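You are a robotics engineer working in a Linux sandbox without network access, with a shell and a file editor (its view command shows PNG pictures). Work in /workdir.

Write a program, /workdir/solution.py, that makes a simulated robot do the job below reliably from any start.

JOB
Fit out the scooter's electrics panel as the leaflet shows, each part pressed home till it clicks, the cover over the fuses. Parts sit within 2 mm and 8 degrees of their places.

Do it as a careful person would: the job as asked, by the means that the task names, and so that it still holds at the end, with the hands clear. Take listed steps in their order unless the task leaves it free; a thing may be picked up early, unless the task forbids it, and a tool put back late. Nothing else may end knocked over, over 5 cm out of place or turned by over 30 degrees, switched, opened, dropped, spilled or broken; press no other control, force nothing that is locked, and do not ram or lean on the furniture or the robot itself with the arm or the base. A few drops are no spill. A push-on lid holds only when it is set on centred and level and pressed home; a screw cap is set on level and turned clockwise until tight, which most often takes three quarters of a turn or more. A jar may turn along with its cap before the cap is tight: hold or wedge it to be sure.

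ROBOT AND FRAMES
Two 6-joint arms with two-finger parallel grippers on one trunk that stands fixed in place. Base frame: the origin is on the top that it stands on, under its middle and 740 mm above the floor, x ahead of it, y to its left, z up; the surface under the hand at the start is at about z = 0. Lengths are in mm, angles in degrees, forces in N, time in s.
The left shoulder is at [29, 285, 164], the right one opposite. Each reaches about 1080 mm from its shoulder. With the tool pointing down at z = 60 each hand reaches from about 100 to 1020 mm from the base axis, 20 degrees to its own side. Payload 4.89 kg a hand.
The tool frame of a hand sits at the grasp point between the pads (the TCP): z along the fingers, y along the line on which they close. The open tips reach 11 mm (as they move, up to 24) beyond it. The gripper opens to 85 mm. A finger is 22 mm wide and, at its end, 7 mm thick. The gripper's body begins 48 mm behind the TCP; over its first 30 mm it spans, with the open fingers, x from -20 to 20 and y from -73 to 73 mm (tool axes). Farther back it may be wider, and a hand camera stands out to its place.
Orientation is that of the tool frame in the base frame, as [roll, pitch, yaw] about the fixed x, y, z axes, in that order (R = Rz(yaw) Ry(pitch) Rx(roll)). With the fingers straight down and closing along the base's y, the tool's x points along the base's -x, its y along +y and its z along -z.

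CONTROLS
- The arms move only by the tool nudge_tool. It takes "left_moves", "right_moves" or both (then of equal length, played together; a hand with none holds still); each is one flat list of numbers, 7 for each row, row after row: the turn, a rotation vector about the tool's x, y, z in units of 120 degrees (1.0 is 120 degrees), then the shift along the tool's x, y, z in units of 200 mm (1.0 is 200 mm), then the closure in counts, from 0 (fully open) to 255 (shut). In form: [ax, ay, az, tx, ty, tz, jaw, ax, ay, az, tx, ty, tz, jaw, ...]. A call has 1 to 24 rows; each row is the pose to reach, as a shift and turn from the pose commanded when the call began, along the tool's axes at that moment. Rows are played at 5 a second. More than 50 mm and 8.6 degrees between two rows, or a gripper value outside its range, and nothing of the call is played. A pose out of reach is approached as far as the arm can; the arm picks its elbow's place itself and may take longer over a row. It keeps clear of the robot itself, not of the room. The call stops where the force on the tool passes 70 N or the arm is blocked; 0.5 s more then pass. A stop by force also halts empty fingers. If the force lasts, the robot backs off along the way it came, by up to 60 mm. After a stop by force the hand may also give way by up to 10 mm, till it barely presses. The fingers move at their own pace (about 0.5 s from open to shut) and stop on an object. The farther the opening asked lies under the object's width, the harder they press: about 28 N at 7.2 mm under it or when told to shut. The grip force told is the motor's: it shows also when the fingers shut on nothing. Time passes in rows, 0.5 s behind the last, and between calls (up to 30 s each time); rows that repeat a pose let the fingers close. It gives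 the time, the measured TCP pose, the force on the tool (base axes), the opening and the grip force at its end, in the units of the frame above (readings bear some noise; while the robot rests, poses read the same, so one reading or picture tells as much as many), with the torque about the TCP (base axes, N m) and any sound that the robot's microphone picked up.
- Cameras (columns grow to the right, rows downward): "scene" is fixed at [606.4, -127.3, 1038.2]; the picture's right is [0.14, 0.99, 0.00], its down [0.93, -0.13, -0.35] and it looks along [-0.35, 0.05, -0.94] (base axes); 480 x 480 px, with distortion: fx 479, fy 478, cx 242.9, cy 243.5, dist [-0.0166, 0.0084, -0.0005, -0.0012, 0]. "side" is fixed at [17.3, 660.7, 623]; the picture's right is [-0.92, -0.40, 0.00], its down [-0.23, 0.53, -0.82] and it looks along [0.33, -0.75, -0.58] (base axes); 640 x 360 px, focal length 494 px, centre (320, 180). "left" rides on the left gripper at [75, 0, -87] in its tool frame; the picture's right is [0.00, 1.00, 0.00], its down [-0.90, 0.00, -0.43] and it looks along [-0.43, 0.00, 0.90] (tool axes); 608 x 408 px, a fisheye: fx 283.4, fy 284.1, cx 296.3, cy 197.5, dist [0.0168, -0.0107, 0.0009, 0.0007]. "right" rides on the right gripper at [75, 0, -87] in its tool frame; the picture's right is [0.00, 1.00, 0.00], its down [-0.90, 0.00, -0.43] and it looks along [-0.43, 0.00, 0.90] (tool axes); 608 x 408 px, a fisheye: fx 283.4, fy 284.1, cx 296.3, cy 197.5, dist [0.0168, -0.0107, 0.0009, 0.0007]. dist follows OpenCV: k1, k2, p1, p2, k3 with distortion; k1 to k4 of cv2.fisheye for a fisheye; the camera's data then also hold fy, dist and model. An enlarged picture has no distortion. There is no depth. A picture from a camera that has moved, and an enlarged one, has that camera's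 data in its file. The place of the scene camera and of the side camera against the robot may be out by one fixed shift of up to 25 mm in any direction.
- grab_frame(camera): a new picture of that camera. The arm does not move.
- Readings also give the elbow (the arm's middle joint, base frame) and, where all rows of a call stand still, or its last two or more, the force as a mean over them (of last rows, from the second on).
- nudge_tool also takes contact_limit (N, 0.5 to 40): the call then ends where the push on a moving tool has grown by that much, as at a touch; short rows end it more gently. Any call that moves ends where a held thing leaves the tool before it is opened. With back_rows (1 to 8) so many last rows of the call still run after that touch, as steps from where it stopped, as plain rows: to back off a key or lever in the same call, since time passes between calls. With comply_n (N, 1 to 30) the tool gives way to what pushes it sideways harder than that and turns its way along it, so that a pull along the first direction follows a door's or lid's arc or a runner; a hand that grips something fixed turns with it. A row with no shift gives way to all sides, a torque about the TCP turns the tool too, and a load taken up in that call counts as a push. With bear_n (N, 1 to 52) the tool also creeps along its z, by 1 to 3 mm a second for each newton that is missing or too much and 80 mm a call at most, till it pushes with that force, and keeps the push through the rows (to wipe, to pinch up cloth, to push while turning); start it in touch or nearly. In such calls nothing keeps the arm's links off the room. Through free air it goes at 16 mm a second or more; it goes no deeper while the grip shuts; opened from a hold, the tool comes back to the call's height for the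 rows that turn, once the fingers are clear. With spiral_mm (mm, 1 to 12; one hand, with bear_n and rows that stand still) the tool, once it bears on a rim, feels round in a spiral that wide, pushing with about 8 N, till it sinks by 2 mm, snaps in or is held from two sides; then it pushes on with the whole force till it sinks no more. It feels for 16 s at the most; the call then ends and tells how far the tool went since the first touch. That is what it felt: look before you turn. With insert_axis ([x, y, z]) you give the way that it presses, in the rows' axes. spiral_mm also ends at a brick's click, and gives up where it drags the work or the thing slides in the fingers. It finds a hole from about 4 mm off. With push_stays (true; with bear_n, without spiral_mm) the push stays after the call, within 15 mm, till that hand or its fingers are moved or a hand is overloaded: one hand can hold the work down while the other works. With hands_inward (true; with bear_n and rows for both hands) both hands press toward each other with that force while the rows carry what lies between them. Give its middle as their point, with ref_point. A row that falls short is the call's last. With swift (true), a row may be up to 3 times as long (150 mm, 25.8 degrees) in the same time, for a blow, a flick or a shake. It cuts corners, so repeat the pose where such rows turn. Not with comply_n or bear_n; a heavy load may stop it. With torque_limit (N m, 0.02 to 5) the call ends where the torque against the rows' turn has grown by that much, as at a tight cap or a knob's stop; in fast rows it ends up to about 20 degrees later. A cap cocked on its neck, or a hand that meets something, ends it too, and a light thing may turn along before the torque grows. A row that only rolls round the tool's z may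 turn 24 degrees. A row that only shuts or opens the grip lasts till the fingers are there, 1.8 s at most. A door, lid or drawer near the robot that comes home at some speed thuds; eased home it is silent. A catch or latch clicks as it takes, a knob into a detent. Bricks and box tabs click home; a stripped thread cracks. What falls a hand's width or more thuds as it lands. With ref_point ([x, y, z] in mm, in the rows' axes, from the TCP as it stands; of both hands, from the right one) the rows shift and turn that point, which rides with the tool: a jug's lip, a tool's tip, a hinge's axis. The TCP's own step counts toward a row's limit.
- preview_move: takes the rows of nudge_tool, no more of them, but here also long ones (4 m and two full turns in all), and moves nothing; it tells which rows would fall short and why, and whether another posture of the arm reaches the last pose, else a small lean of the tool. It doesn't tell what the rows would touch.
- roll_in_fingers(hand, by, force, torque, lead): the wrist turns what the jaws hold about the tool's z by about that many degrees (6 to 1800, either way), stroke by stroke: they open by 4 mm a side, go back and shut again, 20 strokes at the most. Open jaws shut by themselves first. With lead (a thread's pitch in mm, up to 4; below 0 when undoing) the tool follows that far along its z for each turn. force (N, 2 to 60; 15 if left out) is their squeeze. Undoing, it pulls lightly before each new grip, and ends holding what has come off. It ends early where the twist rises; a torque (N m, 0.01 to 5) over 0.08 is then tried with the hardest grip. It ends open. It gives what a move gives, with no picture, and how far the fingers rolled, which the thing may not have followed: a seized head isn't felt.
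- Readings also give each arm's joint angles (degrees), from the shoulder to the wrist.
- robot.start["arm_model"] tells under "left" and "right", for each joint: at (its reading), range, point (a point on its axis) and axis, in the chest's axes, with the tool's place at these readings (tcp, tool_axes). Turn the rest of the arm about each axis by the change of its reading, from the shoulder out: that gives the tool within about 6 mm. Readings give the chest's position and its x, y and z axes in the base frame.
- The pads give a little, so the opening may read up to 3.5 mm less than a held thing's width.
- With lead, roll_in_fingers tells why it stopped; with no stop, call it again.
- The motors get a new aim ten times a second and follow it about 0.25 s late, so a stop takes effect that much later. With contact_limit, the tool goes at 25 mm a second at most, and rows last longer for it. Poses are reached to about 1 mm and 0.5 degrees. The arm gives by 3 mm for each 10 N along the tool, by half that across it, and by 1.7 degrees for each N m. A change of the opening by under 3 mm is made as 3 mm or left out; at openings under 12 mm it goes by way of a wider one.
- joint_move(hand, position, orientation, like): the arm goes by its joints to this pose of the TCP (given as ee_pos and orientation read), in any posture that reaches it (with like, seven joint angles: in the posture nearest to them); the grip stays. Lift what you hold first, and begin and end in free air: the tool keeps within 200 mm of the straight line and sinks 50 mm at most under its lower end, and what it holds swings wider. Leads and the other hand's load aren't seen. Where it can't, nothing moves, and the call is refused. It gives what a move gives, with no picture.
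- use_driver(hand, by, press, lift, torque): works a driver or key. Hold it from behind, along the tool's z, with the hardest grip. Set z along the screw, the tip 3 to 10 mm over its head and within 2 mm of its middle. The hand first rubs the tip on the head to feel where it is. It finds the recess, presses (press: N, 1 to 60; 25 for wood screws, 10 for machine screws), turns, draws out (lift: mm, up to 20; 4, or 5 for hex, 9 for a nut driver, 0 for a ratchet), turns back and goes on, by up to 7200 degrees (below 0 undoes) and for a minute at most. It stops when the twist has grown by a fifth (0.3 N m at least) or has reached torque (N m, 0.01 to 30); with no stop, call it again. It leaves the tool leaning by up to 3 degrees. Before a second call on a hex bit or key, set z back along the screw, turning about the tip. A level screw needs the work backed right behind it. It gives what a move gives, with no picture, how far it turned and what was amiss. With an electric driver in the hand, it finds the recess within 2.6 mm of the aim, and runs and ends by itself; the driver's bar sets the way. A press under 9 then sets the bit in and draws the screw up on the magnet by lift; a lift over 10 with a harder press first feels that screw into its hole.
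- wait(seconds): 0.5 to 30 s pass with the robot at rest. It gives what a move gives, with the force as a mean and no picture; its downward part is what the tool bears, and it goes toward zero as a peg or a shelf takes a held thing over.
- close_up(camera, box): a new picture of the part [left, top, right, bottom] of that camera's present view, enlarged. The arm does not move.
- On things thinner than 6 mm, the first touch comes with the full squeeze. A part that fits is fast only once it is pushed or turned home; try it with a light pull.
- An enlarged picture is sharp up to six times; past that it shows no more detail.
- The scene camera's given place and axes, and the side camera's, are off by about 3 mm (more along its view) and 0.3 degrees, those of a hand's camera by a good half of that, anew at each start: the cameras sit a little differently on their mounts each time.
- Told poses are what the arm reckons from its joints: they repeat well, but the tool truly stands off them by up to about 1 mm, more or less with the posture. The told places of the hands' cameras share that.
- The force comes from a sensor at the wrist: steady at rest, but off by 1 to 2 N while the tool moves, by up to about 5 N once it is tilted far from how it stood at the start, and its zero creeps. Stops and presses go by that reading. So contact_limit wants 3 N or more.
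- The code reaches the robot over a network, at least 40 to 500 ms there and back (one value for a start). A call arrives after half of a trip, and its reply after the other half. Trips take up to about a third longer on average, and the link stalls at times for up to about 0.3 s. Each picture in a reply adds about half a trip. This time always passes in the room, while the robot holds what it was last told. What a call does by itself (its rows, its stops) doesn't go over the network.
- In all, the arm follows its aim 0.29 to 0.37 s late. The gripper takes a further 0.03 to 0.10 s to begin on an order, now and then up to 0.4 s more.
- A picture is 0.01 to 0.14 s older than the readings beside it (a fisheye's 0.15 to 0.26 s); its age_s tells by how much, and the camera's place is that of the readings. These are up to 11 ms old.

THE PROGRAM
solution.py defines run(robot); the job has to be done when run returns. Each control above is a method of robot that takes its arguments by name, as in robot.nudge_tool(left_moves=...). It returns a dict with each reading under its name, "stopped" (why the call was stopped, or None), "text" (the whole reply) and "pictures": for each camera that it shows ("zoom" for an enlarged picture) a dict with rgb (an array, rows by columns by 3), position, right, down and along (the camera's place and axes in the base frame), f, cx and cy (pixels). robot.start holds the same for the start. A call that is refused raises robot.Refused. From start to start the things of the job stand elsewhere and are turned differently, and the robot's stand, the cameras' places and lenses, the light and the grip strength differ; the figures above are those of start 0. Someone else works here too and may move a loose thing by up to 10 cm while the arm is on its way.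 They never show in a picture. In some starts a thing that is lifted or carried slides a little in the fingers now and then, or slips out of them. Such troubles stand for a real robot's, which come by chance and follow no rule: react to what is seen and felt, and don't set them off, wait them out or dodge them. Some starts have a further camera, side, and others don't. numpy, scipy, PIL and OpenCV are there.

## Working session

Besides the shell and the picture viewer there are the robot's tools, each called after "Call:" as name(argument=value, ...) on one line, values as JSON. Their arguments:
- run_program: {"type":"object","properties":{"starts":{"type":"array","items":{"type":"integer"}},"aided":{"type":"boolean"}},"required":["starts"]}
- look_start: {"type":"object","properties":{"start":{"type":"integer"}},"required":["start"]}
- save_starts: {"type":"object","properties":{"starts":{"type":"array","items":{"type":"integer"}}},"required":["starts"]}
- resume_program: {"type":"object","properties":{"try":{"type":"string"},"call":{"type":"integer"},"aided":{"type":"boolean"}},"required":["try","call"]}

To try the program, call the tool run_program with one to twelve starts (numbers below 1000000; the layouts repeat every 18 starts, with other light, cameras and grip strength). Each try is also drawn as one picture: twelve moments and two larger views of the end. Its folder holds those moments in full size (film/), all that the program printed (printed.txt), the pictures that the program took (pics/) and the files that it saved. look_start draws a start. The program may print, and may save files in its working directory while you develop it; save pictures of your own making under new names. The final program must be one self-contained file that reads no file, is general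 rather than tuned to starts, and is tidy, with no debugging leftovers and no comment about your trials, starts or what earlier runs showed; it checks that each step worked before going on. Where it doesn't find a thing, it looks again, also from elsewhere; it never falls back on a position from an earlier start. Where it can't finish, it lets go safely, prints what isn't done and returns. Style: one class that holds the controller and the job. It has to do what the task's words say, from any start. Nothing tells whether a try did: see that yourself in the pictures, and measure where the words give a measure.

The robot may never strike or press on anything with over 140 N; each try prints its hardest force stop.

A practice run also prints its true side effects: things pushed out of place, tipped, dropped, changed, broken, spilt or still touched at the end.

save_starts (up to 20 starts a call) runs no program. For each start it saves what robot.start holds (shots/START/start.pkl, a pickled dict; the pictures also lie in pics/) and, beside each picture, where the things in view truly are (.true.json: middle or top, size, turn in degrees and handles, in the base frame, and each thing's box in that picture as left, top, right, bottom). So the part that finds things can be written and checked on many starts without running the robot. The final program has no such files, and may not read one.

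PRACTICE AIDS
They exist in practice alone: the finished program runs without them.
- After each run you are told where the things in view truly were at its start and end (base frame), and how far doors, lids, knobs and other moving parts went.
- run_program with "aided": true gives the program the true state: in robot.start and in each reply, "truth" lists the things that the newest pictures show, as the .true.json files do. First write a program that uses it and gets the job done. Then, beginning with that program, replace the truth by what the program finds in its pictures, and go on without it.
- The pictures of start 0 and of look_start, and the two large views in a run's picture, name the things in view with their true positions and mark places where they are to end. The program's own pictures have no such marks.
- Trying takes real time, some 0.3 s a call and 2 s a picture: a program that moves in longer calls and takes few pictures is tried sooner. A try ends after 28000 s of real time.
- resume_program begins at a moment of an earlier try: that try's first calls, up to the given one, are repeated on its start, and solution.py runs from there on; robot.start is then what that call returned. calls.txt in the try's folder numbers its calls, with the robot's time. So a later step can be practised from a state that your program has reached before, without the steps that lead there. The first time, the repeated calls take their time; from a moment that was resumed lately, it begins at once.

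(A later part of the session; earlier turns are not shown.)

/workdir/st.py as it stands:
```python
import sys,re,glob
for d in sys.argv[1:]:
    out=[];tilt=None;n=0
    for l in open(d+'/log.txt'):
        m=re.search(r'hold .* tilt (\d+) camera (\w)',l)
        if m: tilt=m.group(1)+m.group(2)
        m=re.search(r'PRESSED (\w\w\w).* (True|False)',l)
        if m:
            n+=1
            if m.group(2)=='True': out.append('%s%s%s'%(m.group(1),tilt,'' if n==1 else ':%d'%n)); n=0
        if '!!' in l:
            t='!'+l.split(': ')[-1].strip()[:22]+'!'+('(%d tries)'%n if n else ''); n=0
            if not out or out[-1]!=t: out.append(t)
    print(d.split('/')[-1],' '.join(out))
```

Call:
run_program(starts=[430,448,432,433,434,435,436,437,438,439,440,441])

```text
start 430: the program ran to its end; ended at 853 s after 492 calls; force stops 0; side effects: none; picture: runs/025_start430/film.png
truly, at the start (base frame, mm): starter relay middle [196.0, 216.0, 14.0], turned 163.0 degrees; lamp relay middle [297.0, 393.0, 14.0], turned -124.0 degrees; flasher relay middle [399.0, 453.0, 15.0], turned -174.0 degrees; ignition unit middle [132.0, 8.0, 15.0], turned -165.0 degrees; voltage regulator middle [488.0, 22.0, 16.0], turned -73.0 degrees; diode pack middle [254.0, 206.0, 8.0], turned 2.0 degrees; orange fuse middle [506.0, -61.0, 3.0], turned -34.0 degrees; red fuse middle [369.0, -137.0, 3.0], turned -161.0 degrees; blue fuse middle [469.0, -290.0, 3.0], turned 72.0 degrees; yellow fuse middle [127.0, -121.0, 3.0], turned -129.0 degrees; green fuse middle [357.0, -210.0, 3.0], turned 15.0 degrees; fuse cover middle [621.0, 441.0, 12.0], turned 2.0 degrees; leaflet middle [647.0, 134.0, 133.0], turned -88.0 degrees
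truly, at the end (base frame, mm): starter relay middle [405.0, 225.0, 44.0], turned 90.0 degrees; lamp relay middle [405.0, 170.0, 43.0], turned -90.0 degrees; flasher relay middle [405.0, 115.0, 44.0], turned -91.0 degrees; ignition unit middle [405.0, 45.0, 39.0], turned 90.0 degrees; voltage regulator middle [330.0, 38.0, 40.0], turned -90.0 degrees; diode pack middle [325.0, 95.0, 38.0], turned 90.0 degrees; orange fuse middle [325.0, 225.0, 34.0], turned 89.0 degrees; red fuse middle [325.0, 201.0, 34.0], turned 90.0 degrees; yellow fuse middle [325.0, 153.0, 34.0], turned 90.0 degrees; green fuse middle [325.0, 129.0, 35.0], turned 90.0 degrees; fuse cover middle [325.0, 177.0, 36.0], turned 90.0 degrees
ignition unit: it has left the fingers

start 448: the program ran to its end; ended at 930 s after 473 calls; force stops 0; side effects: none; picture: runs/025_start448/film.png
truly, at the start (base frame, mm): starter relay middle [196.0, 216.0, 14.0], turned 163.0 degrees; lamp relay middle [297.0, 393.0, 14.0], turned -124.0 degrees; flasher relay middle [399.0, 453.0, 15.0], turned -174.0 degrees; ignition unit middle [132.0, 8.0, 15.0], turned -165.0 degrees; voltage regulator middle [488.0, 22.0, 16.0], turned -73.0 degrees; diode pack middle [254.0, 206.0, 8.0], turned 2.0 degrees; orange fuse middle [506.0, -61.0, 3.0], turned -34.0 degrees; red fuse middle [369.0, -137.0, 3.0], turned -161.0 degrees; blue fuse middle [469.0, -290.0, 3.0], turned 72.0 degrees; yellow fuse middle [127.0, -121.0, 3.0], turned -129.0 degrees; green fuse middle [357.0, -210.0, 3.0], turned 15.0 degrees; fuse cover middle [621.0, 441.0, 12.0], turned 2.0 degrees; leaflet middle [647.0, 134.0, 133.0], turned -88.0 degrees; fuse block middle [290.0, -140.0, 6.0], turned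 -90.0 degrees
truly, at the end (base frame, mm): starter relay middle [405.0, 226.0, 43.0], turned 90.0 degrees; lamp relay middle [405.0, 170.0, 43.0], turned -90.0 degrees; flasher relay middle [405.0, 115.0, 44.0], turned 91.0 degrees; ignition unit middle [405.0, 45.0, 39.0], turned -90.0 degrees; voltage regulator middle [330.0, 38.0, 40.0], turned -90.0 degrees; diode pack middle [326.0, 95.0, 39.0], turned 90.0 degrees; orange fuse middle [325.0, 225.0, 34.0], turned -90.0 degrees; red fuse middle [325.0, 201.0, 34.0], turned 90.0 degrees; blue fuse middle [325.0, 177.0, 34.0], turned 91.0 degrees; yellow fuse middle [325.0, 153.0, 34.0], turned 90.0 degrees; green fuse middle [325.0, 129.0, 34.0], turned 90.0 degrees; fuse cover middle [325.0, 177.0, 36.0], turned -90.0 degrees
flasher relay: it has left the fingers
orange fuse: it has left the fingers

start 432: the program ran to its end; ended at 1290 s after 750 calls; force stops 0; side effects: none; picture: runs/025_start432/film.png
truly, at the start (base frame, mm): starter relay middle [548.0, 264.0, 14.0], turned -173.0 degrees; lamp relay middle [157.0, -13.0, 14.0], turned 180.0 degrees; flasher relay middle [249.0, 48.0, 15.0], turned 55.0 degrees; ignition unit middle [231.0, -31.0, 15.0], turned 177.0 degrees; voltage regulator middle [396.0, -449.0, 16.0], turned -93.0 degrees; diode pack middle [398.0, 154.0, 8.0], turned -88.0 degrees; orange fuse middle [496.0, -111.0, 3.0], turned 55.0 degrees; red fuse middle [365.0, -275.0, 3.0], turned 134.0 degrees; blue fuse middle [277.0, -494.0, 3.0], turned 93.0 degrees; yellow fuse middle [200.0, -376.0, 3.0], turned 4.0 degrees; green fuse middle [206.0, -272.0, 3.0], turned -154.0 degrees; fuse cover middle [440.0, 220.0, 12.0], turned 167.0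 degrees; leaflet middle [636.0, -119.0, 133.0], turned -89.0 degrees; fuse block middle [290.0, -340.0, 6.0], turned -90.0 degrees
truly, at the end (base frame, mm): starter relay middle [405.0, 26.0, 42.0], turned 90.0 degrees; lamp relay middle [405.0, -30.0, 43.0], turned -180.0 degrees; flasher relay middle [405.0, -85.0, 44.0], turned -90.0 degrees; ignition unit middle [405.0, -155.0, 39.0], turned -90.0 degrees; voltage regulator middle [330.0, -162.0, 40.0], turned 90.0 degrees; diode pack middle [325.0, -105.0, 39.0], turned 90.0 degrees; orange fuse middle [325.0, 25.0, 34.0], turned 90.0 degrees; red fuse middle [325.0, 1.0, 34.0], turned 89.0 degrees; blue fuse middle [325.0, -23.0, 34.0], turned 91.0 degrees; yellow fuse middle [325.0, -47.0, 35.0], turned 91.0 degrees; green fuse middle [325.0, -71.0, 35.0], turned 90.0 degrees; fuse cover middle [325.0, -23.0, 36.0], turned 90.0 degrees
red fuse: it has left the fingers
orange fuse: it has left the fingers
orange fuse: it does not click home
orange fuse: it has left the fingers

start 433: the program ran to its end; ended at 847 s after 467 calls; force stops 0; side effects: none; picture: runs/025_start433/film.png
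truly, at the start (base frame, mm): starter relay middle [392.0, 184.0, 14.0], turned -174.0 degrees; lamp relay middle [518.0, -30.0, 14.0], turned 115.0 degrees; flasher relay middle [305.0, 218.0, 15.0], turned 18.0 degrees; ignition unit middle [571.0, -422.0, 15.0], turned -109.0 degrees; voltage regulator middle [486.0, -131.0, 16.0], turned 58.0 degrees; diode pack middle [332.0, 138.0, 8.0], turned 61.0 degrees; orange fuse middle [388.0, -275.0, 3.0], turned -146.0 degrees; red fuse middle [474.0, -257.0, 3.0], turned -55.0 degrees; blue fuse middle [194.0, -301.0, 3.0], turned -13.0 degrees; yellow fuse middle [458.0, -302.0, 3.0], turned 54.0 degrees; green fuse middle [409.0, -487.0, 3.0], turned 161.0 degrees; fuse cover middle [500.0, 203.0, 12.0], turned -120.0 degrees; leaflet middle [668.0, 7.0, 133.0], turned -92.0 degrees; fuse block middle [290.0, -340.0, 6.0], turned -90.0 degrees
truly, at the end (base frame, mm): starter relay middle [405.0, 25.0, 43.0], turned 0.0 degrees; lamp relay middle [405.0, -30.0, 43.0], turned 0.0 degrees; flasher relay middle [405.0, -85.0, 44.0], turned -90.0 degrees; ignition unit middle [405.0, -155.0, 39.0], turned 90.0 degrees; voltage regulator middle [330.0, -162.0, 40.0], turned 90.0 degrees; diode pack middle [325.0, -105.0, 38.0], turned 89.0 degrees; orange fuse middle [325.0, 25.0, 34.0], turned 90.0 degrees; red fuse middle [325.0, 1.0, 34.0], turned 91.0 degrees; blue fuse middle [325.0, -23.0, 34.0], turned 89.0 degrees; yellow fuse middle [325.0, -47.0, 34.0], turned 89.0 degrees; fuse cover middle [325.0, -23.0, 36.0], turned 90.0 degrees

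start 434: the program ran to its end; ended at 933 s after 542 calls; force stops 0; side effects: none; picture: runs/025_start434/film.png
truly, at the start (base frame, mm): starter relay middle [504.0, 233.0, 14.0], turned -5.0 degrees; lamp relay middle [438.0, 449.0, 14.0], turned 92.0 degrees; flasher relay middle [222.0, 332.0, 15.0], turned -135.0 degrees; ignition unit middle [500.0, 79.0, 15.0], turned 159.0 degrees; voltage regulator middle [416.0, -105.0, 16.0], turned -87.0 degrees; diode pack middle [443.0, 345.0, 8.0], turned 102.0 degrees; orange fuse middle [474.0, -230.0, 3.0], turned -42.0 degrees; red fuse middle [418.0, -215.0, 3.0], turned 92.0 degrees; blue fuse middle [134.0, -99.0, 3.0], turned 116.0 degrees; yellow fuse middle [204.0, -13.0, 3.0], turned -4.0 degrees; green fuse middle [518.0, 14.0, 3.0], turned -112.0 degrees; fuse cover middle [543.0, 377.0, 12.0], turned 178.0 degrees; leaflet middle [663.0, 110.0, 133.0], turned -94.0 degrees; fuse block middle [290.0, -140.0, 6.0], turned -90.0 degrees
truly, at the end (base frame, mm): starter relay middle [405.0, 225.0, 42.0], turned 90.0 degrees; lamp relay middle [405.0, 170.0, 42.0], turned 180.0 degrees; flasher relay middle [405.0, 116.0, 44.0], turned 90.0 degrees; ignition unit middle [405.0, 45.0, 39.0], turned -90.0 degrees; voltage regulator middle [330.0, 38.0, 40.0], turned 90.0 degrees; diode pack middle [325.0, 95.0, 38.0], turned 90.0 degrees; orange fuse middle [325.0, 225.0, 34.0], turned -90.0 degrees; red fuse middle [325.0, 201.0, 34.0], turned 91.0 degrees; blue fuse middle [325.0, 177.0, 34.0], turned 91.0 degrees; yellow fuse middle [325.0, 153.0, 34.0], turned 91.0 degrees; green fuse middle [325.0, 129.0, 34.0], turned 91.0 degrees; fuse cover middle [325.0,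 177.0, 36.0], turned -90.0 degrees
voltage regulator: it is not where it was
green fuse: it has left the fingers
orange fuse: it has left the fingers

start 435: the program ran to its end; ended at 1558 s after 874 calls; force stops 0; side effects: none; picture: runs/025_start435/film.png
truly, at the start (base frame, mm): starter relay middle [287.0, 334.0, 14.0], turned -5.0 degrees; lamp relay middle [117.0, 182.0, 14.0], turned -54.0 degrees; flasher relay middle [193.0, 305.0, 15.0], turned 11.0 degrees; ignition unit middle [387.0, -95.0, 15.0], turned -56.0 degrees; voltage regulator middle [439.0, -203.0, 16.0], turned 139.0 degrees; diode pack middle [134.0, 318.0, 8.0], turned -156.0 degrees; orange fuse middle [154.0, 9.0, 3.0], turned -79.0 degrees; red fuse middle [184.0, 122.0, 3.0], turned 128.0 degrees; blue fuse middle [92.0, -13.0, 3.0], turned 39.0 degrees; yellow fuse middle [344.0, -230.0, 3.0], turned -68.0 degrees; green fuse middle [445.0, 40.0, 3.0], turned 145.0 degrees; fuse cover middle [497.0, 360.0, 12.0], turned -159.0 degrees; leaflet middle [619.0, 66.0, 133.0], turned -89.0 degrees; fuse block middle [240.0, -140.0, 6.0], turned -90.0 degrees
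truly, at the end (base frame, mm): starter relay middle [355.0, 225.0, 43.0], turned 90.0 degrees; lamp relay middle [355.0, 170.0, 43.0], turned -90.0 degrees; flasher relay middle [355.0, 115.0, 44.0], turned 0.0 degrees; ignition unit middle [355.0, 45.0, 39.0], turned 90.0 degrees; voltage regulator middle [280.0, 38.0, 40.0], turned 90.0 degrees; diode pack middle [275.0, 95.0, 39.0], turned 90.0 degrees; orange fuse middle [275.0, 225.0, 34.0], turned 90.0 degrees; red fuse middle [275.0, 201.0, 35.0], turned 92.0 degrees; blue fuse middle [275.0, 177.0, 35.0], turned 91.0 degrees; yellow fuse middle [275.0, 153.0, 34.0], turned 90.0 degrees; green fuse middle [275.0, 129.0, 35.0], turned 90.0 degrees; fuse cover middle [275.0, 177.0, 36.0], turned -90.0 degrees
lamp relay: it does not click home
lamp relay: it is not where it was
voltage regulator: it is not where it was

start 436: the program ran to its end; ended at 2496 s after 926 calls; force stops 0; side effects: none; picture: runs/025_start436/film.png
truly, at the start (base frame, mm): starter relay middle [392.0, 267.0, 14.0], turned -158.0 degrees; lamp relay middle [140.0, 290.0, 14.0], turned 161.0 degrees; flasher relay middle [469.0, 215.0, 15.0], turned -80.0 degrees; ignition unit middle [338.0, -253.0, 15.0], turned -95.0 degrees; voltage regulator middle [177.0, -84.0, 16.0], turned 115.0 degrees; diode pack middle [168.0, 63.0, 8.0], turned -122.0 degrees; orange fuse middle [107.0, 124.0, 3.0], turned 43.0 degrees; red fuse middle [492.0, -247.0, 3.0], turned 22.0 degrees; blue fuse middle [499.0, -329.0, 3.0], turned 120.0 degrees; yellow fuse middle [465.0, -13.0, 3.0], turned -28.0 degrees; fuse cover middle [452.0, 369.0, 12.0], turned 125.0 degrees; leaflet middle [615.0, 139.0, 133.0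], turned -91.0 degrees; fuse block middle [240.0, -240.0, 6.0], turned -90.0 degrees
truly, at the end (base frame, mm): starter relay middle [355.0, 126.0, 43.0], turned -90.0 degrees; lamp relay middle [355.0, 70.0, 42.0], turned -180.0 degrees; flasher relay middle [134.0, 410.0, 15.0], turned 151.0 degrees; ignition unit middle [355.0, -55.0, 39.0], turned 90.0 degrees; voltage regulator middle [280.0, -62.0, 40.0], turned -90.0 degrees; diode pack middle [275.0, -5.0, 38.0], turned 90.0 degrees; orange fuse middle [275.0, 125.0, 34.0], turned 90.0 degrees; yellow fuse middle [275.0, 53.0, 34.0], turned 89.0 degrees; fuse cover middle [275.0, 77.0, 36.0], turned 90.0 degrees
starter relay: it has left the fingers
flasher relay: it has left the fingers
flasher relay: the fingers cannot get at it
flasher relay: the fingers cannot get at it
flasher relay: the fingers cannot get at it
voltage regulator: it is not where it was
blue fuse: it has left the fingers
blue fuse: it has left the fingers
flasher relay: the fingers cannot get at it
Not done: the flasher relay is not fitted.

start 437: the program ran to its end; ended at 1163 s after 523 calls; force stops 0; side effects: none; picture: runs/025_start437/film.png
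truly, at the start (base frame, mm): starter relay middle [161.0, 1.0, 14.0], turned -16.0 degrees; lamp relay middle [114.0, 215.0, 14.0], turned -135.0 degrees; flasher relay middle [437.0, 479.0, 15.0], turned 142.0 degrees; ignition unit middle [339.0, -141.0, 15.0], turned 138.0 degrees; voltage regulator middle [353.0, -271.0, 16.0], turned -161.0 degrees; diode pack middle [333.0, 300.0, 8.0], turned -102.0 degrees; orange fuse middle [415.0, -289.0, 3.0], turned -127.0 degrees; red fuse middle [80.0, -66.0, 3.0], turned 125.0 degrees; blue fuse middle [435.0, -236.0, 3.0], turned 96.0 degrees; yellow fuse middle [177.0, -255.0, 3.0], turned -6.0 degrees; green fuse middle [153.0, 81.0, 3.0], turned 139.0 degrees; fuse cover middle [452.0, 107.0, 12.0], turned -62.0 degrees; leaflet middle [615.0, -28.0, 133.0], turned -92.0 degrees
truly, at the end (base frame, mm): starter relay middle [355.0, 175.0, 42.0], turned 180.0 degrees; lamp relay middle [355.0, 120.0, 42.0], turned 180.0 degrees; flasher relay middle [354.0, 65.0, 45.0], turned 179.0 degrees; ignition unit middle [355.0, -5.0, 39.0], turned -90.0 degrees; voltage regulator middle [280.0, -12.0, 40.0], turned -90.0 degrees; diode pack middle [275.0, 45.0, 38.0], turned -90.0 degrees; green fuse middle [275.0, 79.0, 34.0], turned 89.0 degrees; fuse cover middle [275.0, 127.0, 36.0], turned -90.0 degrees

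start 438: the program ran to its end; ended at 822 s after 495 calls; force stops 0; side effects: none; picture: runs/025_start438/film.png
truly, at the start (base frame, mm): starter relay middle [190.0, 127.0, 14.0], turned 11.0 degrees; lamp relay middle [129.0, 304.0, 14.0], turned 116.0 degrees; flasher relay middle [325.0, 281.0, 15.0], turned 3.0 degrees; ignition unit middle [357.0, -274.0, 15.0], turned 67.0 degrees; voltage regulator middle [440.0, -41.0, 16.0], turned 161.0 degrees; diode pack middle [466.0, 64.0, 8.0], turned -92.0 degrees; orange fuse middle [330.0, -353.0, 3.0], turned 10.0 degrees; red fuse middle [173.0, 5.0, 3.0], turned 128.0 degrees; blue fuse middle [423.0, -139.0, 3.0], turned 19.0 degrees; yellow fuse middle [366.0, -189.0, 3.0], turned 12.0 degrees; green fuse middle [266.0, -370.0, 3.0], turned -36.0 degrees; fuse cover middle [459.0, 320.0, 12.0], turned -83.0 degrees; leaflet middle [613.0, 23.0, 133.0], turned -93.0 degrees
truly, at the end (base frame, mm): starter relay middle [355.0, 125.0, 42.0], turned 90.0 degrees; lamp relay middle [355.0, 70.0, 43.0], turned 0.0 degrees; flasher relay middle [355.0, 15.0, 44.0], turned 0.0 degrees; ignition unit middle [355.0, -55.0, 39.0], turned 90.0 degrees; voltage regulator middle [280.0, -62.0, 40.0], turned -90.0 degrees; diode pack middle [275.0, -5.0, 40.0], turned -90.0 degrees; orange fuse middle [275.0, 125.0, 34.0], turned 89.0 degrees; red fuse middle [275.0, 101.0, 34.0], turned 90.0 degrees; blue fuse middle [275.0, 77.0, 34.0], turned 89.0 degrees; yellow fuse middle [275.0, 53.0, 34.0], turned 89.0 degrees; green fuse middle [275.0, 29.0, 34.0], turned 88.0 degrees; fuse cover middle [275.0, 77.0, 36.0], turned 90.0 degrees

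start 439: the program ran to its end; ended at 938 s after 512 calls; force stops 0; side effects: none; picture: runs/025_start439/film.png
truly, at the start (base frame, mm): starter relay middle [462.0, 247.0, 14.0], turned 18.0 degrees; lamp relay middle [453.0, 410.0, 14.0], turned -120.0 degrees; flasher relay middle [158.0, 42.0, 15.0], turned 62.0 degrees; ignition unit middle [376.0, -210.0, 15.0], turned -6.0 degrees; voltage regulator middle [493.0, -241.0, 16.0], turned 12.0 degrees; diode pack middle [225.0, 295.0, 8.0], turned -65.0 degrees; orange fuse middle [287.0, -206.0, 3.0], turned 5.0 degrees; red fuse middle [284.0, -259.0, 3.0], turned 93.0 degrees; blue fuse middle [208.0, -149.0, 5.0], turned 74.0 degrees; yellow fuse middle [441.0, -156.0, 3.0], turned 101.0 degrees; green fuse middle [342.0, -379.0, 3.0], turned -105.0 degrees; fuse cover middle [310.0, 231.0, 12.0], turned -169.0 degrees; leaflet middle [638.0, 53.0, 133.0], turned -94.0 degrees
truly, at the end (base frame, mm): starter relay middle [405.0, 125.0, 42.0], turned 90.0 degrees; lamp relay middle [405.0, 70.0, 42.0], turned -180.0 degrees; flasher relay middle [405.0, 15.0, 45.0], turned -89.0 degrees; ignition unit middle [405.0, -55.0, 39.0], turned 90.0 degrees; voltage regulator middle [330.0, -62.0, 40.0], turned -90.0 degrees; diode pack middle [325.0, -5.0, 38.0], turned 90.0 degrees; orange fuse middle [325.0, 125.0, 34.0], turned 90.0 degrees; red fuse middle [325.0, 101.0, 34.0], turned 89.0 degrees; blue fuse middle [325.0, 77.0, 34.0], turned 90.0 degrees; yellow fuse middle [325.0, 53.0, 35.0], turned 90.0 degrees; green fuse middle [325.0, 29.0, 35.0], turned 90.0 degrees; fuse cover middle [325.0, 77.0, 36.0], turned 90.0 degrees
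blue fuse: the fingers did not shut on it

start 440: the program ran to its end; ended at 1175 s after 646 calls; force stops 0; side effects: none; picture: runs/025_start440/film.png
truly, at the start (base frame, mm): starter relay middle [106.0, -3.0, 14.0], turned -74.0 degrees; lamp relay middle [199.0, 14.0, 14.0], turned 144.0 degrees; flasher relay middle [640.0, 171.0, 15.0], turned 79.0 degrees; ignition unit middle [345.0, -278.0, 15.0], turned -144.0 degrees; voltage regulator middle [434.0, -227.0, 16.0], turned -97.0 degrees; diode pack middle [480.0, 219.0, 8.0], turned -95.0 degrees; orange fuse middle [428.0, -296.0, 3.0], turned -134.0 degrees; red fuse middle [360.0, -357.0, 3.0], turned -169.0 degrees; blue fuse middle [170.0, -70.0, 3.0], turned 69.0 degrees; yellow fuse middle [443.0, -76.0, 3.0], turned -16.0 degrees; green fuse middle [141.0, -274.0, 3.0], turned -23.0 degrees; fuse cover middle [111.0, 137.0, 12.0], turned 129.0 degrees; leaflet middle [602.0, -109.0, 133.0], turned -96.0 degrees; fuse block middle [240.0, -290.0, 6.0], turned -90.0 degrees
truly, at the end (base frame, mm): starter relay middle [354.0, 75.0, 43.0], turned -180.0 degrees; lamp relay middle [355.0, 19.0, 43.0], turned -90.0 degrees; flasher relay middle [354.0, -35.0, 44.0], turned -91.0 degrees; ignition unit middle [355.0, -105.0, 39.0], turned -90.0 degrees; voltage regulator middle [280.0, -112.0, 40.0], turned 90.0 degrees; diode pack middle [275.0, -55.0, 40.0], turned -89.0 degrees; orange fuse middle [275.0, 75.0, 34.0], turned 89.0 degrees; blue fuse middle [275.0, 27.0, 34.0], turned -90.0 degrees; yellow fuse middle [275.0, 3.0, 34.0], turned -90.0 degrees; green fuse middle [275.0, -21.0, 34.0], turned 89.0 degrees; fuse cover middle [275.0, 27.0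, 36.0], turned -90.0 degrees
yellow fuse: it has left the fingers
blue fuse: it has left the fingers
blue fuse: the fingers did not shut on it
blue fuse: it has left the fingers

start 441: the program ran to its end; ended at 1346 s after 705 calls; force stops 0; side effects: none; picture: runs/025_start441/film.png
truly, at the start (base frame, mm): starter relay middle [211.0, 58.0, 14.0], turned -96.0 degrees; lamp relay middle [259.0, 301.0, 14.0], turned 8.0 degrees; flasher relay middle [153.0, 354.0, 15.0], turned -89.0 degrees; ignition unit middle [309.0, -174.0, 15.0], turned 173.0 degrees; voltage regulator middle [186.0, 144.0, 16.0], turned 91.0 degrees; diode pack middle [134.0, 80.0, 8.0], turned 165.0 degrees; orange fuse middle [421.0, -308.0, 3.0], turned -26.0 degrees; red fuse middle [84.0, -196.0, 3.0], turned -166.0 degrees; blue fuse middle [252.0, -350.0, 3.0], turned -109.0 degrees; yellow fuse middle [176.0, -140.0, 3.0], turned -84.0 degrees; green fuse middle [291.0, -316.0, 3.0], turned 86.0 degrees; fuse cover middle [386.0, 358.0, 12.0], turned -18.0 degrees; leaflet middle [549.0, 65.0, 133.0], turned -85.0 degrees
truly, at the end (base frame, mm): starter relay middle [355.0, 175.0, 42.0], turned 90.0 degrees; lamp relay middle [354.0, 120.0, 43.0], turned 180.0 degrees; flasher relay middle [355.0, 65.0, 45.0], turned 1.0 degrees; ignition unit middle [355.0, -5.0, 39.0], turned 90.0 degrees; voltage regulator middle [280.0, -12.0, 40.0], turned -90.0 degrees; diode pack middle [275.0, 45.0, 39.0], turned -90.0 degrees; orange fuse middle [275.0, 175.0, 34.0], turned 90.0 degrees; red fuse middle [275.0, 151.0, 34.0], turned 90.0 degrees; yellow fuse middle [275.0, 103.0, 34.0], turned -90.0 degrees; fuse cover middle [275.0, 127.0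, 36.0], turned -90.0 degrees
ignition unit: it has left the fingers
green fuse: it has left the fingers
yellow fuse: it has left the fingers
yellow fuse: it has left the fingers
blue fuse: the fingers did not shut on it
```

```bash
cd /workdir; python st.py runs/025*; grep -n "flasher" runs/025_start436/log.txt | cut -c1-220 | head -60
```

```text
025_start430 sta62l lam45l fla45l vol1t !it has left the finger! ign1t dio60t:2 gre30l yel30l blu30l red30l ora30l fus0t
025_start432 sta60l lam60t fla59t vol1l ign1t dio60l gre30l yel30l:2 blu30l !it has left the finger! red30l !it has left the finger! !it does not click home!(13 tries) !it has left the finger! ora45l fus0l
025_start433 sta46l lam45l fla59t vol0t ign1t dio61l gre30l yel30l blu30l red30l ora30l fus0t
025_start434 sta61t lam46l fla31l !it is not where it was! vol1t ign0t dio61l !it has left the finger! gre30l yel30l blu30l red30l !it has left the finger! ora45l fus0l
025_start435 sta45l !it does not click home!(13 tries) !it is not where it was! lam45l fla44t !it is not where it was! vol0t ign0t dio59l:13 gre30l yel30l blu30l red30l ora30l fus1t
025_start436 !it has left the finger! sta62l lam46l !it has left the finger! !the fingers cannot get! !it is not where it was! vol0t ign1t dio30l gre30l:3 yel30l !it has left the finger! blu30l red30l ora30l fus0t !the fingers cannot get! !the flasher relay is n!
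025_start437 sta46l lam45l fla47l vol1l ign0l dio30l gre30l yel30l blu30l red30l:2 ora45l fus0t
025_start438 sta46l lam45l fla44t vol0l ign0t dio61l gre30l yel30l blu30l red30l ora30l fus1t
025_start439 sta61l lam59t fla45l vol0l ign1t dio30l gre30l yel30l !the fingers did not sh! blu30l red30l ora30l fus0t
025_start440 sta45l lam60t fla46l vol1l ign1l dio60t gre30l !it has left the finger! yel30l !it has left the finger! !the fingers did not sh! !it has left the finger! blu30l red30l ora30l fus0t
025_start441 sta45t lam45l fla31l vol0t !it has left the finger! ign0l dio31l !it has left the finger! gre30l !it has left the finger! yel30l !the fingers did not sh! blu30l red30l ora30l fus1l
025_start448 sta61l lam46l !it has left the finger! fla59t vol0l ign16t dio58t gre30l yel30l blu30l red30l !it has left the finger! ora30l fus0t
4:[17 28] identify True [472. 226.] 16 [('flasher relay', 0.81), ('diode pack', 0.48)] (([463. , 242.7, 15.]), 0.0, 0.62)
11:[29 60] identify True [160. 59.] 16 [('diode pack', 0.73), ('flasher relay', 0.53)] (([180.3, 54.6, 8.]), 0.0, 1.0)
26:[54 125] identify True [457. 148.] 24 [('starter relay', 0.92), ('flasher relay', 0.51)] (([442. , 131.1, 14.]), 0.0, 1.0)
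59:[111 244] identify True [467. 219.] 26 [('flasher relay', 0.88), ('diode pack', 0.55)] (([473. , 195.5, 15.]), 0.0, 1.0)
60:[111 244] inspected flasher relay [48.26 179.7]
61:[111 244] PLAN flasher relay ('left', 'direct', 'tilt', 45, 'camera', 'top', 'w', 30.0, 'slack', 13, 0.9) 0.7s
65:[121 267] !! flasher relay: it has left the fingers
66:[122 269] FIND flasher relay
67:[133 289] PINPOINT flasher relay asked [357. 95. 72.] at [358.8 82. 77.4] panel [49. 53. 77.] up [0.92 0.06 -0.39] score 0.20 edges 0.20 share 1.00 [] 15s
68:[139 316] PINPOINT flasher relay asked [359. 45. 73.] at [355. 32.6 66.1] panel [45. 3. 66.] up [0.71 -0.02 -0.7] score 0.24 edges 0.24 share 1.00 [] 14s
69:[148 352] PINPOINT flasher relay asked [360. -58. 47.] at [356. -53.8 29.8] panel [46. -83. 30.] up [0.78 0.16 0.6] score 0.23 edges 0.37 share 0.72 [] 12s
70:[154 377] PINPOINT flasher relay asked [364. -6. 45.] at [363.2 18.3 50.5] panel [53. -11. 51.] up [0.39 0.24 0.89] score 0.30 edges 0.30 share 1.00 [] 12s
71:[172 431] PINPOINT flasher relay asked [379. -81. 45.] at [357.2 -55.8 32.9] panel [47. -85. 33.] up [0.91 0. 0.41] score 0.30 edges 0.44 share 0.93 [] 11s
72:[179 459] PINPOINT flasher relay asked [378. 44. 69.] at [370.2 31.3 65.4] panel [60. 2. 65.] up [0.89 -0.01 0.46] score 0.21 edges 0.21 share 1.00 [] 11s
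73:[192 498] PINPOINT flasher relay asked [141. 426. 15.] at [134.9 409.6 15.1] panel [-176. 380. 15.] up [0.41 0.91 0.] score 0.54 edges 0.54 share 0.60 [] 11s
74:[192 498] PLAN flasher relay None 0.3s
75:[192 498] DRAG flasher relay [125. 391.89 15.08]
77:[192 498] !! flasher relay: the fingers cannot get at it
78:[193 519] FIND flasher relay
79:[201 536] PINPOINT flasher relay asked [356. 98. 71.] at [360.4 69.7 52.4] panel [50. 41. 52.] up [0.34 0.67 0.66] score 0.16 edges 0.30 share 0.65 [] 12s
80:[207 560] PINPOINT flasher relay asked [354. 44. 73.] at [356.6 58.8 77.] panel [46. 30. 77.] up [0.96 -0.18 -0.22] score 0.24 edges 0.24 share 1.00 [] 12s
81:[211 581] identify False [128. 467.] 14 [('diode pack', 0.35), ('flasher relay', 0.34)] (([111.3, 453.4, 8.]), 0.0, 0.31)
82:[217 596] PINPOINT flasher relay asked [368. -19. 40.] at [355.5 -56.3 32.] panel [45. -85. 32.] up [0.57 -0.12 0.81] score 0.26 edges 0.40 share 0.72 [] 11s
83:[235 650] PINPOINT flasher relay asked [378. -56. 45.] at [356.6 -56.9 34.4] panel [46. -86. 34.] up [0.34 0.02 0.94] score 0.25 edges 0.39 share 0.75 [] 12s
84:[241 674] PINPOINT flasher relay asked [379. -79. 45.] at [356.8 -55.6 34.6] panel [47. -85. 35.] up [0.86 0.33 0.38] score 0.26 edges 0.40 share 0.98 [] 13s
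85:[244 691] identify False [141. 464.] 12 [('flasher relay', 0.6), ('diode pack', 0.38)] (([127.3, 452.9, 14.9]), 0.0, 0.27)
86:[250 706] PINPOINT flasher relay asked [280. -84. 47.] at [281.1 -62.5 31.2] panel [-29. -92. 31.] up [0.29 -0.03 0.96] score 0.25 edges 0.39 share 0.68 [] 11s
87:[256 729] PINPOINT flasher relay asked [254. -5. 39.] at [271.8 16. 38.4] panel [-38. -13. 38.] up [0.26 0.35 0.9] score 0.18 edges 0.32 share 0.90 [] 12s
88:[263 759] PINPOINT flasher relay asked [241. 53. 39.] at [264.3 51.9 51.3] panel [-46. 23. 51.] up [0.55 0.09 0.83] score 0.25 edges 0.26 share 1.00 [] 12s
90:[278 812] PINPOINT flasher relay asked [139. 429. 15.] at [134.7 409.8 15.2] panel [-176. 380. 15.] up [0.35 0.94 0.] score 0.58 edges 0.58 share 0.62 [] 9s
91:[278 812] PLAN flasher relay None 0.2s
92:[278 812] DRAG flasher relay [124.82 392.18 15.25]
94:[278 812] !! flasher relay: the fingers cannot get at it
95:[279 831] FIND flasher relay
96:[292 863] PINPOINT flasher relay asked [356. 39. 45.] at [356.8 34.3 37.1] panel [46. 5. 37.] up [0.41 0.91 -0.] score 0.13 edges 0.27 share 0.97 [] 10s
97:[298 885] PINPOINT flasher relay asked [255. -60. 45.] at [280.4 -69.1 37.1] panel [-30. -98. 37.] up [0.85 0.52 0.] score 0.25 edges 0.39 share 0.94 [] 11s
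98:[304 908] PINPOINT flasher relay asked [250. -29. 39.] at [271. -9.8 53.] panel [-39. -39. 53.] up [-0. 0. -1.] score 0.14 edges 0.24 share 0.99 [] 12s
99:[322 960] PINPOINT flasher relay asked [379. -68. 44.] at [367.5 -64.8 47.8] panel [57. -94. 48.] up [0.9 0.44 -0.] score 0.25 edges 0.25 share 1.00 [] 11s
100:[331 991] PINPOINT flasher relay asked [247. -82. 39.] at [277.7 -62. 34.5] panel [-32. -91. 34.] up [0.14 0.71 0.69] score 0.19 edges 0.33 share 0.83 [] 10s
101:[342 1026] PINPOINT flasher relay asked [140. 428. 15.] at [134.6 409.9 15.2] panel [-176. 381. 15.] up [0.39 0.92 0.] score 0.61 edges 0.61 share 0.61 [] 9s
102:[342 1026] PLAN flasher relay None 0.2s
103:[342 1026] DRAG flasher relay [124.53 392.32 15.22]
105:[342 1026] !! flasher relay: the fingers cannot get at it
113:[355 1076] identify True [155. -30.] 33 [('voltage regulator', 0.63), ('flasher relay', 0.28)] (([153.4, -29. , -0.]), 1.0, 1.0)
149:[416 1205] identify True [164. 64.] 21 [('diode pack', 0.92), ('flasher relay', 0.54)] (([181.1, 55. , 8.]), -0.0, 1.0)
158:[439 1265] identify True [325. 300.] 21 [('diode pack', 0.97), ('flasher relay', 0.58)] (([325.8, 281. , 8.]), 0.0, 1.0)
364:[823 2138] identify True [450. 369.] 68 [('fuse cover', 1.05), ('flasher relay', 0.04)] (([452.8, 369.2, -0.]), 1.0, 1.0)
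381:[848 2188] FIND flasher relay
382:[857 2206] PINPOINT flasher relay asked [250. 129. 62.] at [249.1 119.2 65.3] panel [-61. 90. 65.] up [0.34 -0.01 0.94] score 0.22 edges 0.22 share 1.00 [] 17s
383:[863 2235] PINPOINT flasher relay asked [344. 92. 74.] at [356.2 97.8 73.] panel [46. 68. 73.] up [-0. 0. 1.] score 0.18 edges 0.28 share 0.96 [] 16s
384:[874 2279] PINPOINT flasher relay asked [367. 39. 59.] at [363.8 11.6 54.6] panel [54. -18. 55.] up [0.38 0.05 0.92] score 0.30 edges 0.30 share 1.00 [] 16s
385:[883 2316] PINPOINT flasher relay asked [357. -100. 51.] at [361.1 -104.8 44.6] panel [ 51. -134. 45.] up [0.44 0.39 0.81] score 0.17 edges 0.17 share 0.93 [] 15s
386:[901 2372] PINPOINT flasher relay asked [258. -21. 66.] at [271.6 -47.7 62.5] panel [-38. -77. 62.] up [0.27 0.58 0.77] score 0.17 edges 0.31 share 0.98 [] 22s
387:[909 2412] PINPOINT flasher relay asked [246. -97. 42.] at [267.3 -96.6 57.8] panel [-42. -126. 58.] up [0.47 0.14 0.87] score 0.10 edges 0.24 share 0.90 [] 18s
388:[924 2464] PINPOINT flasher relay asked [140. 416. 15.] at [134.7 410. 15.] panel [-175. 380. 15.] up [0.4 0.92 -0.] score 0.57 edges 0.57 share 0.61 [] 16s
389:[924 2464] PLAN flasher relay None 0.3s
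390:[924 2464] DRAG flasher relay [124.85 392.29 15.04]
392:[924 2464] !! flasher relay: the fingers cannot get at it
393:[926 2496] !! Not done: the flasher relay is not fitted.
```

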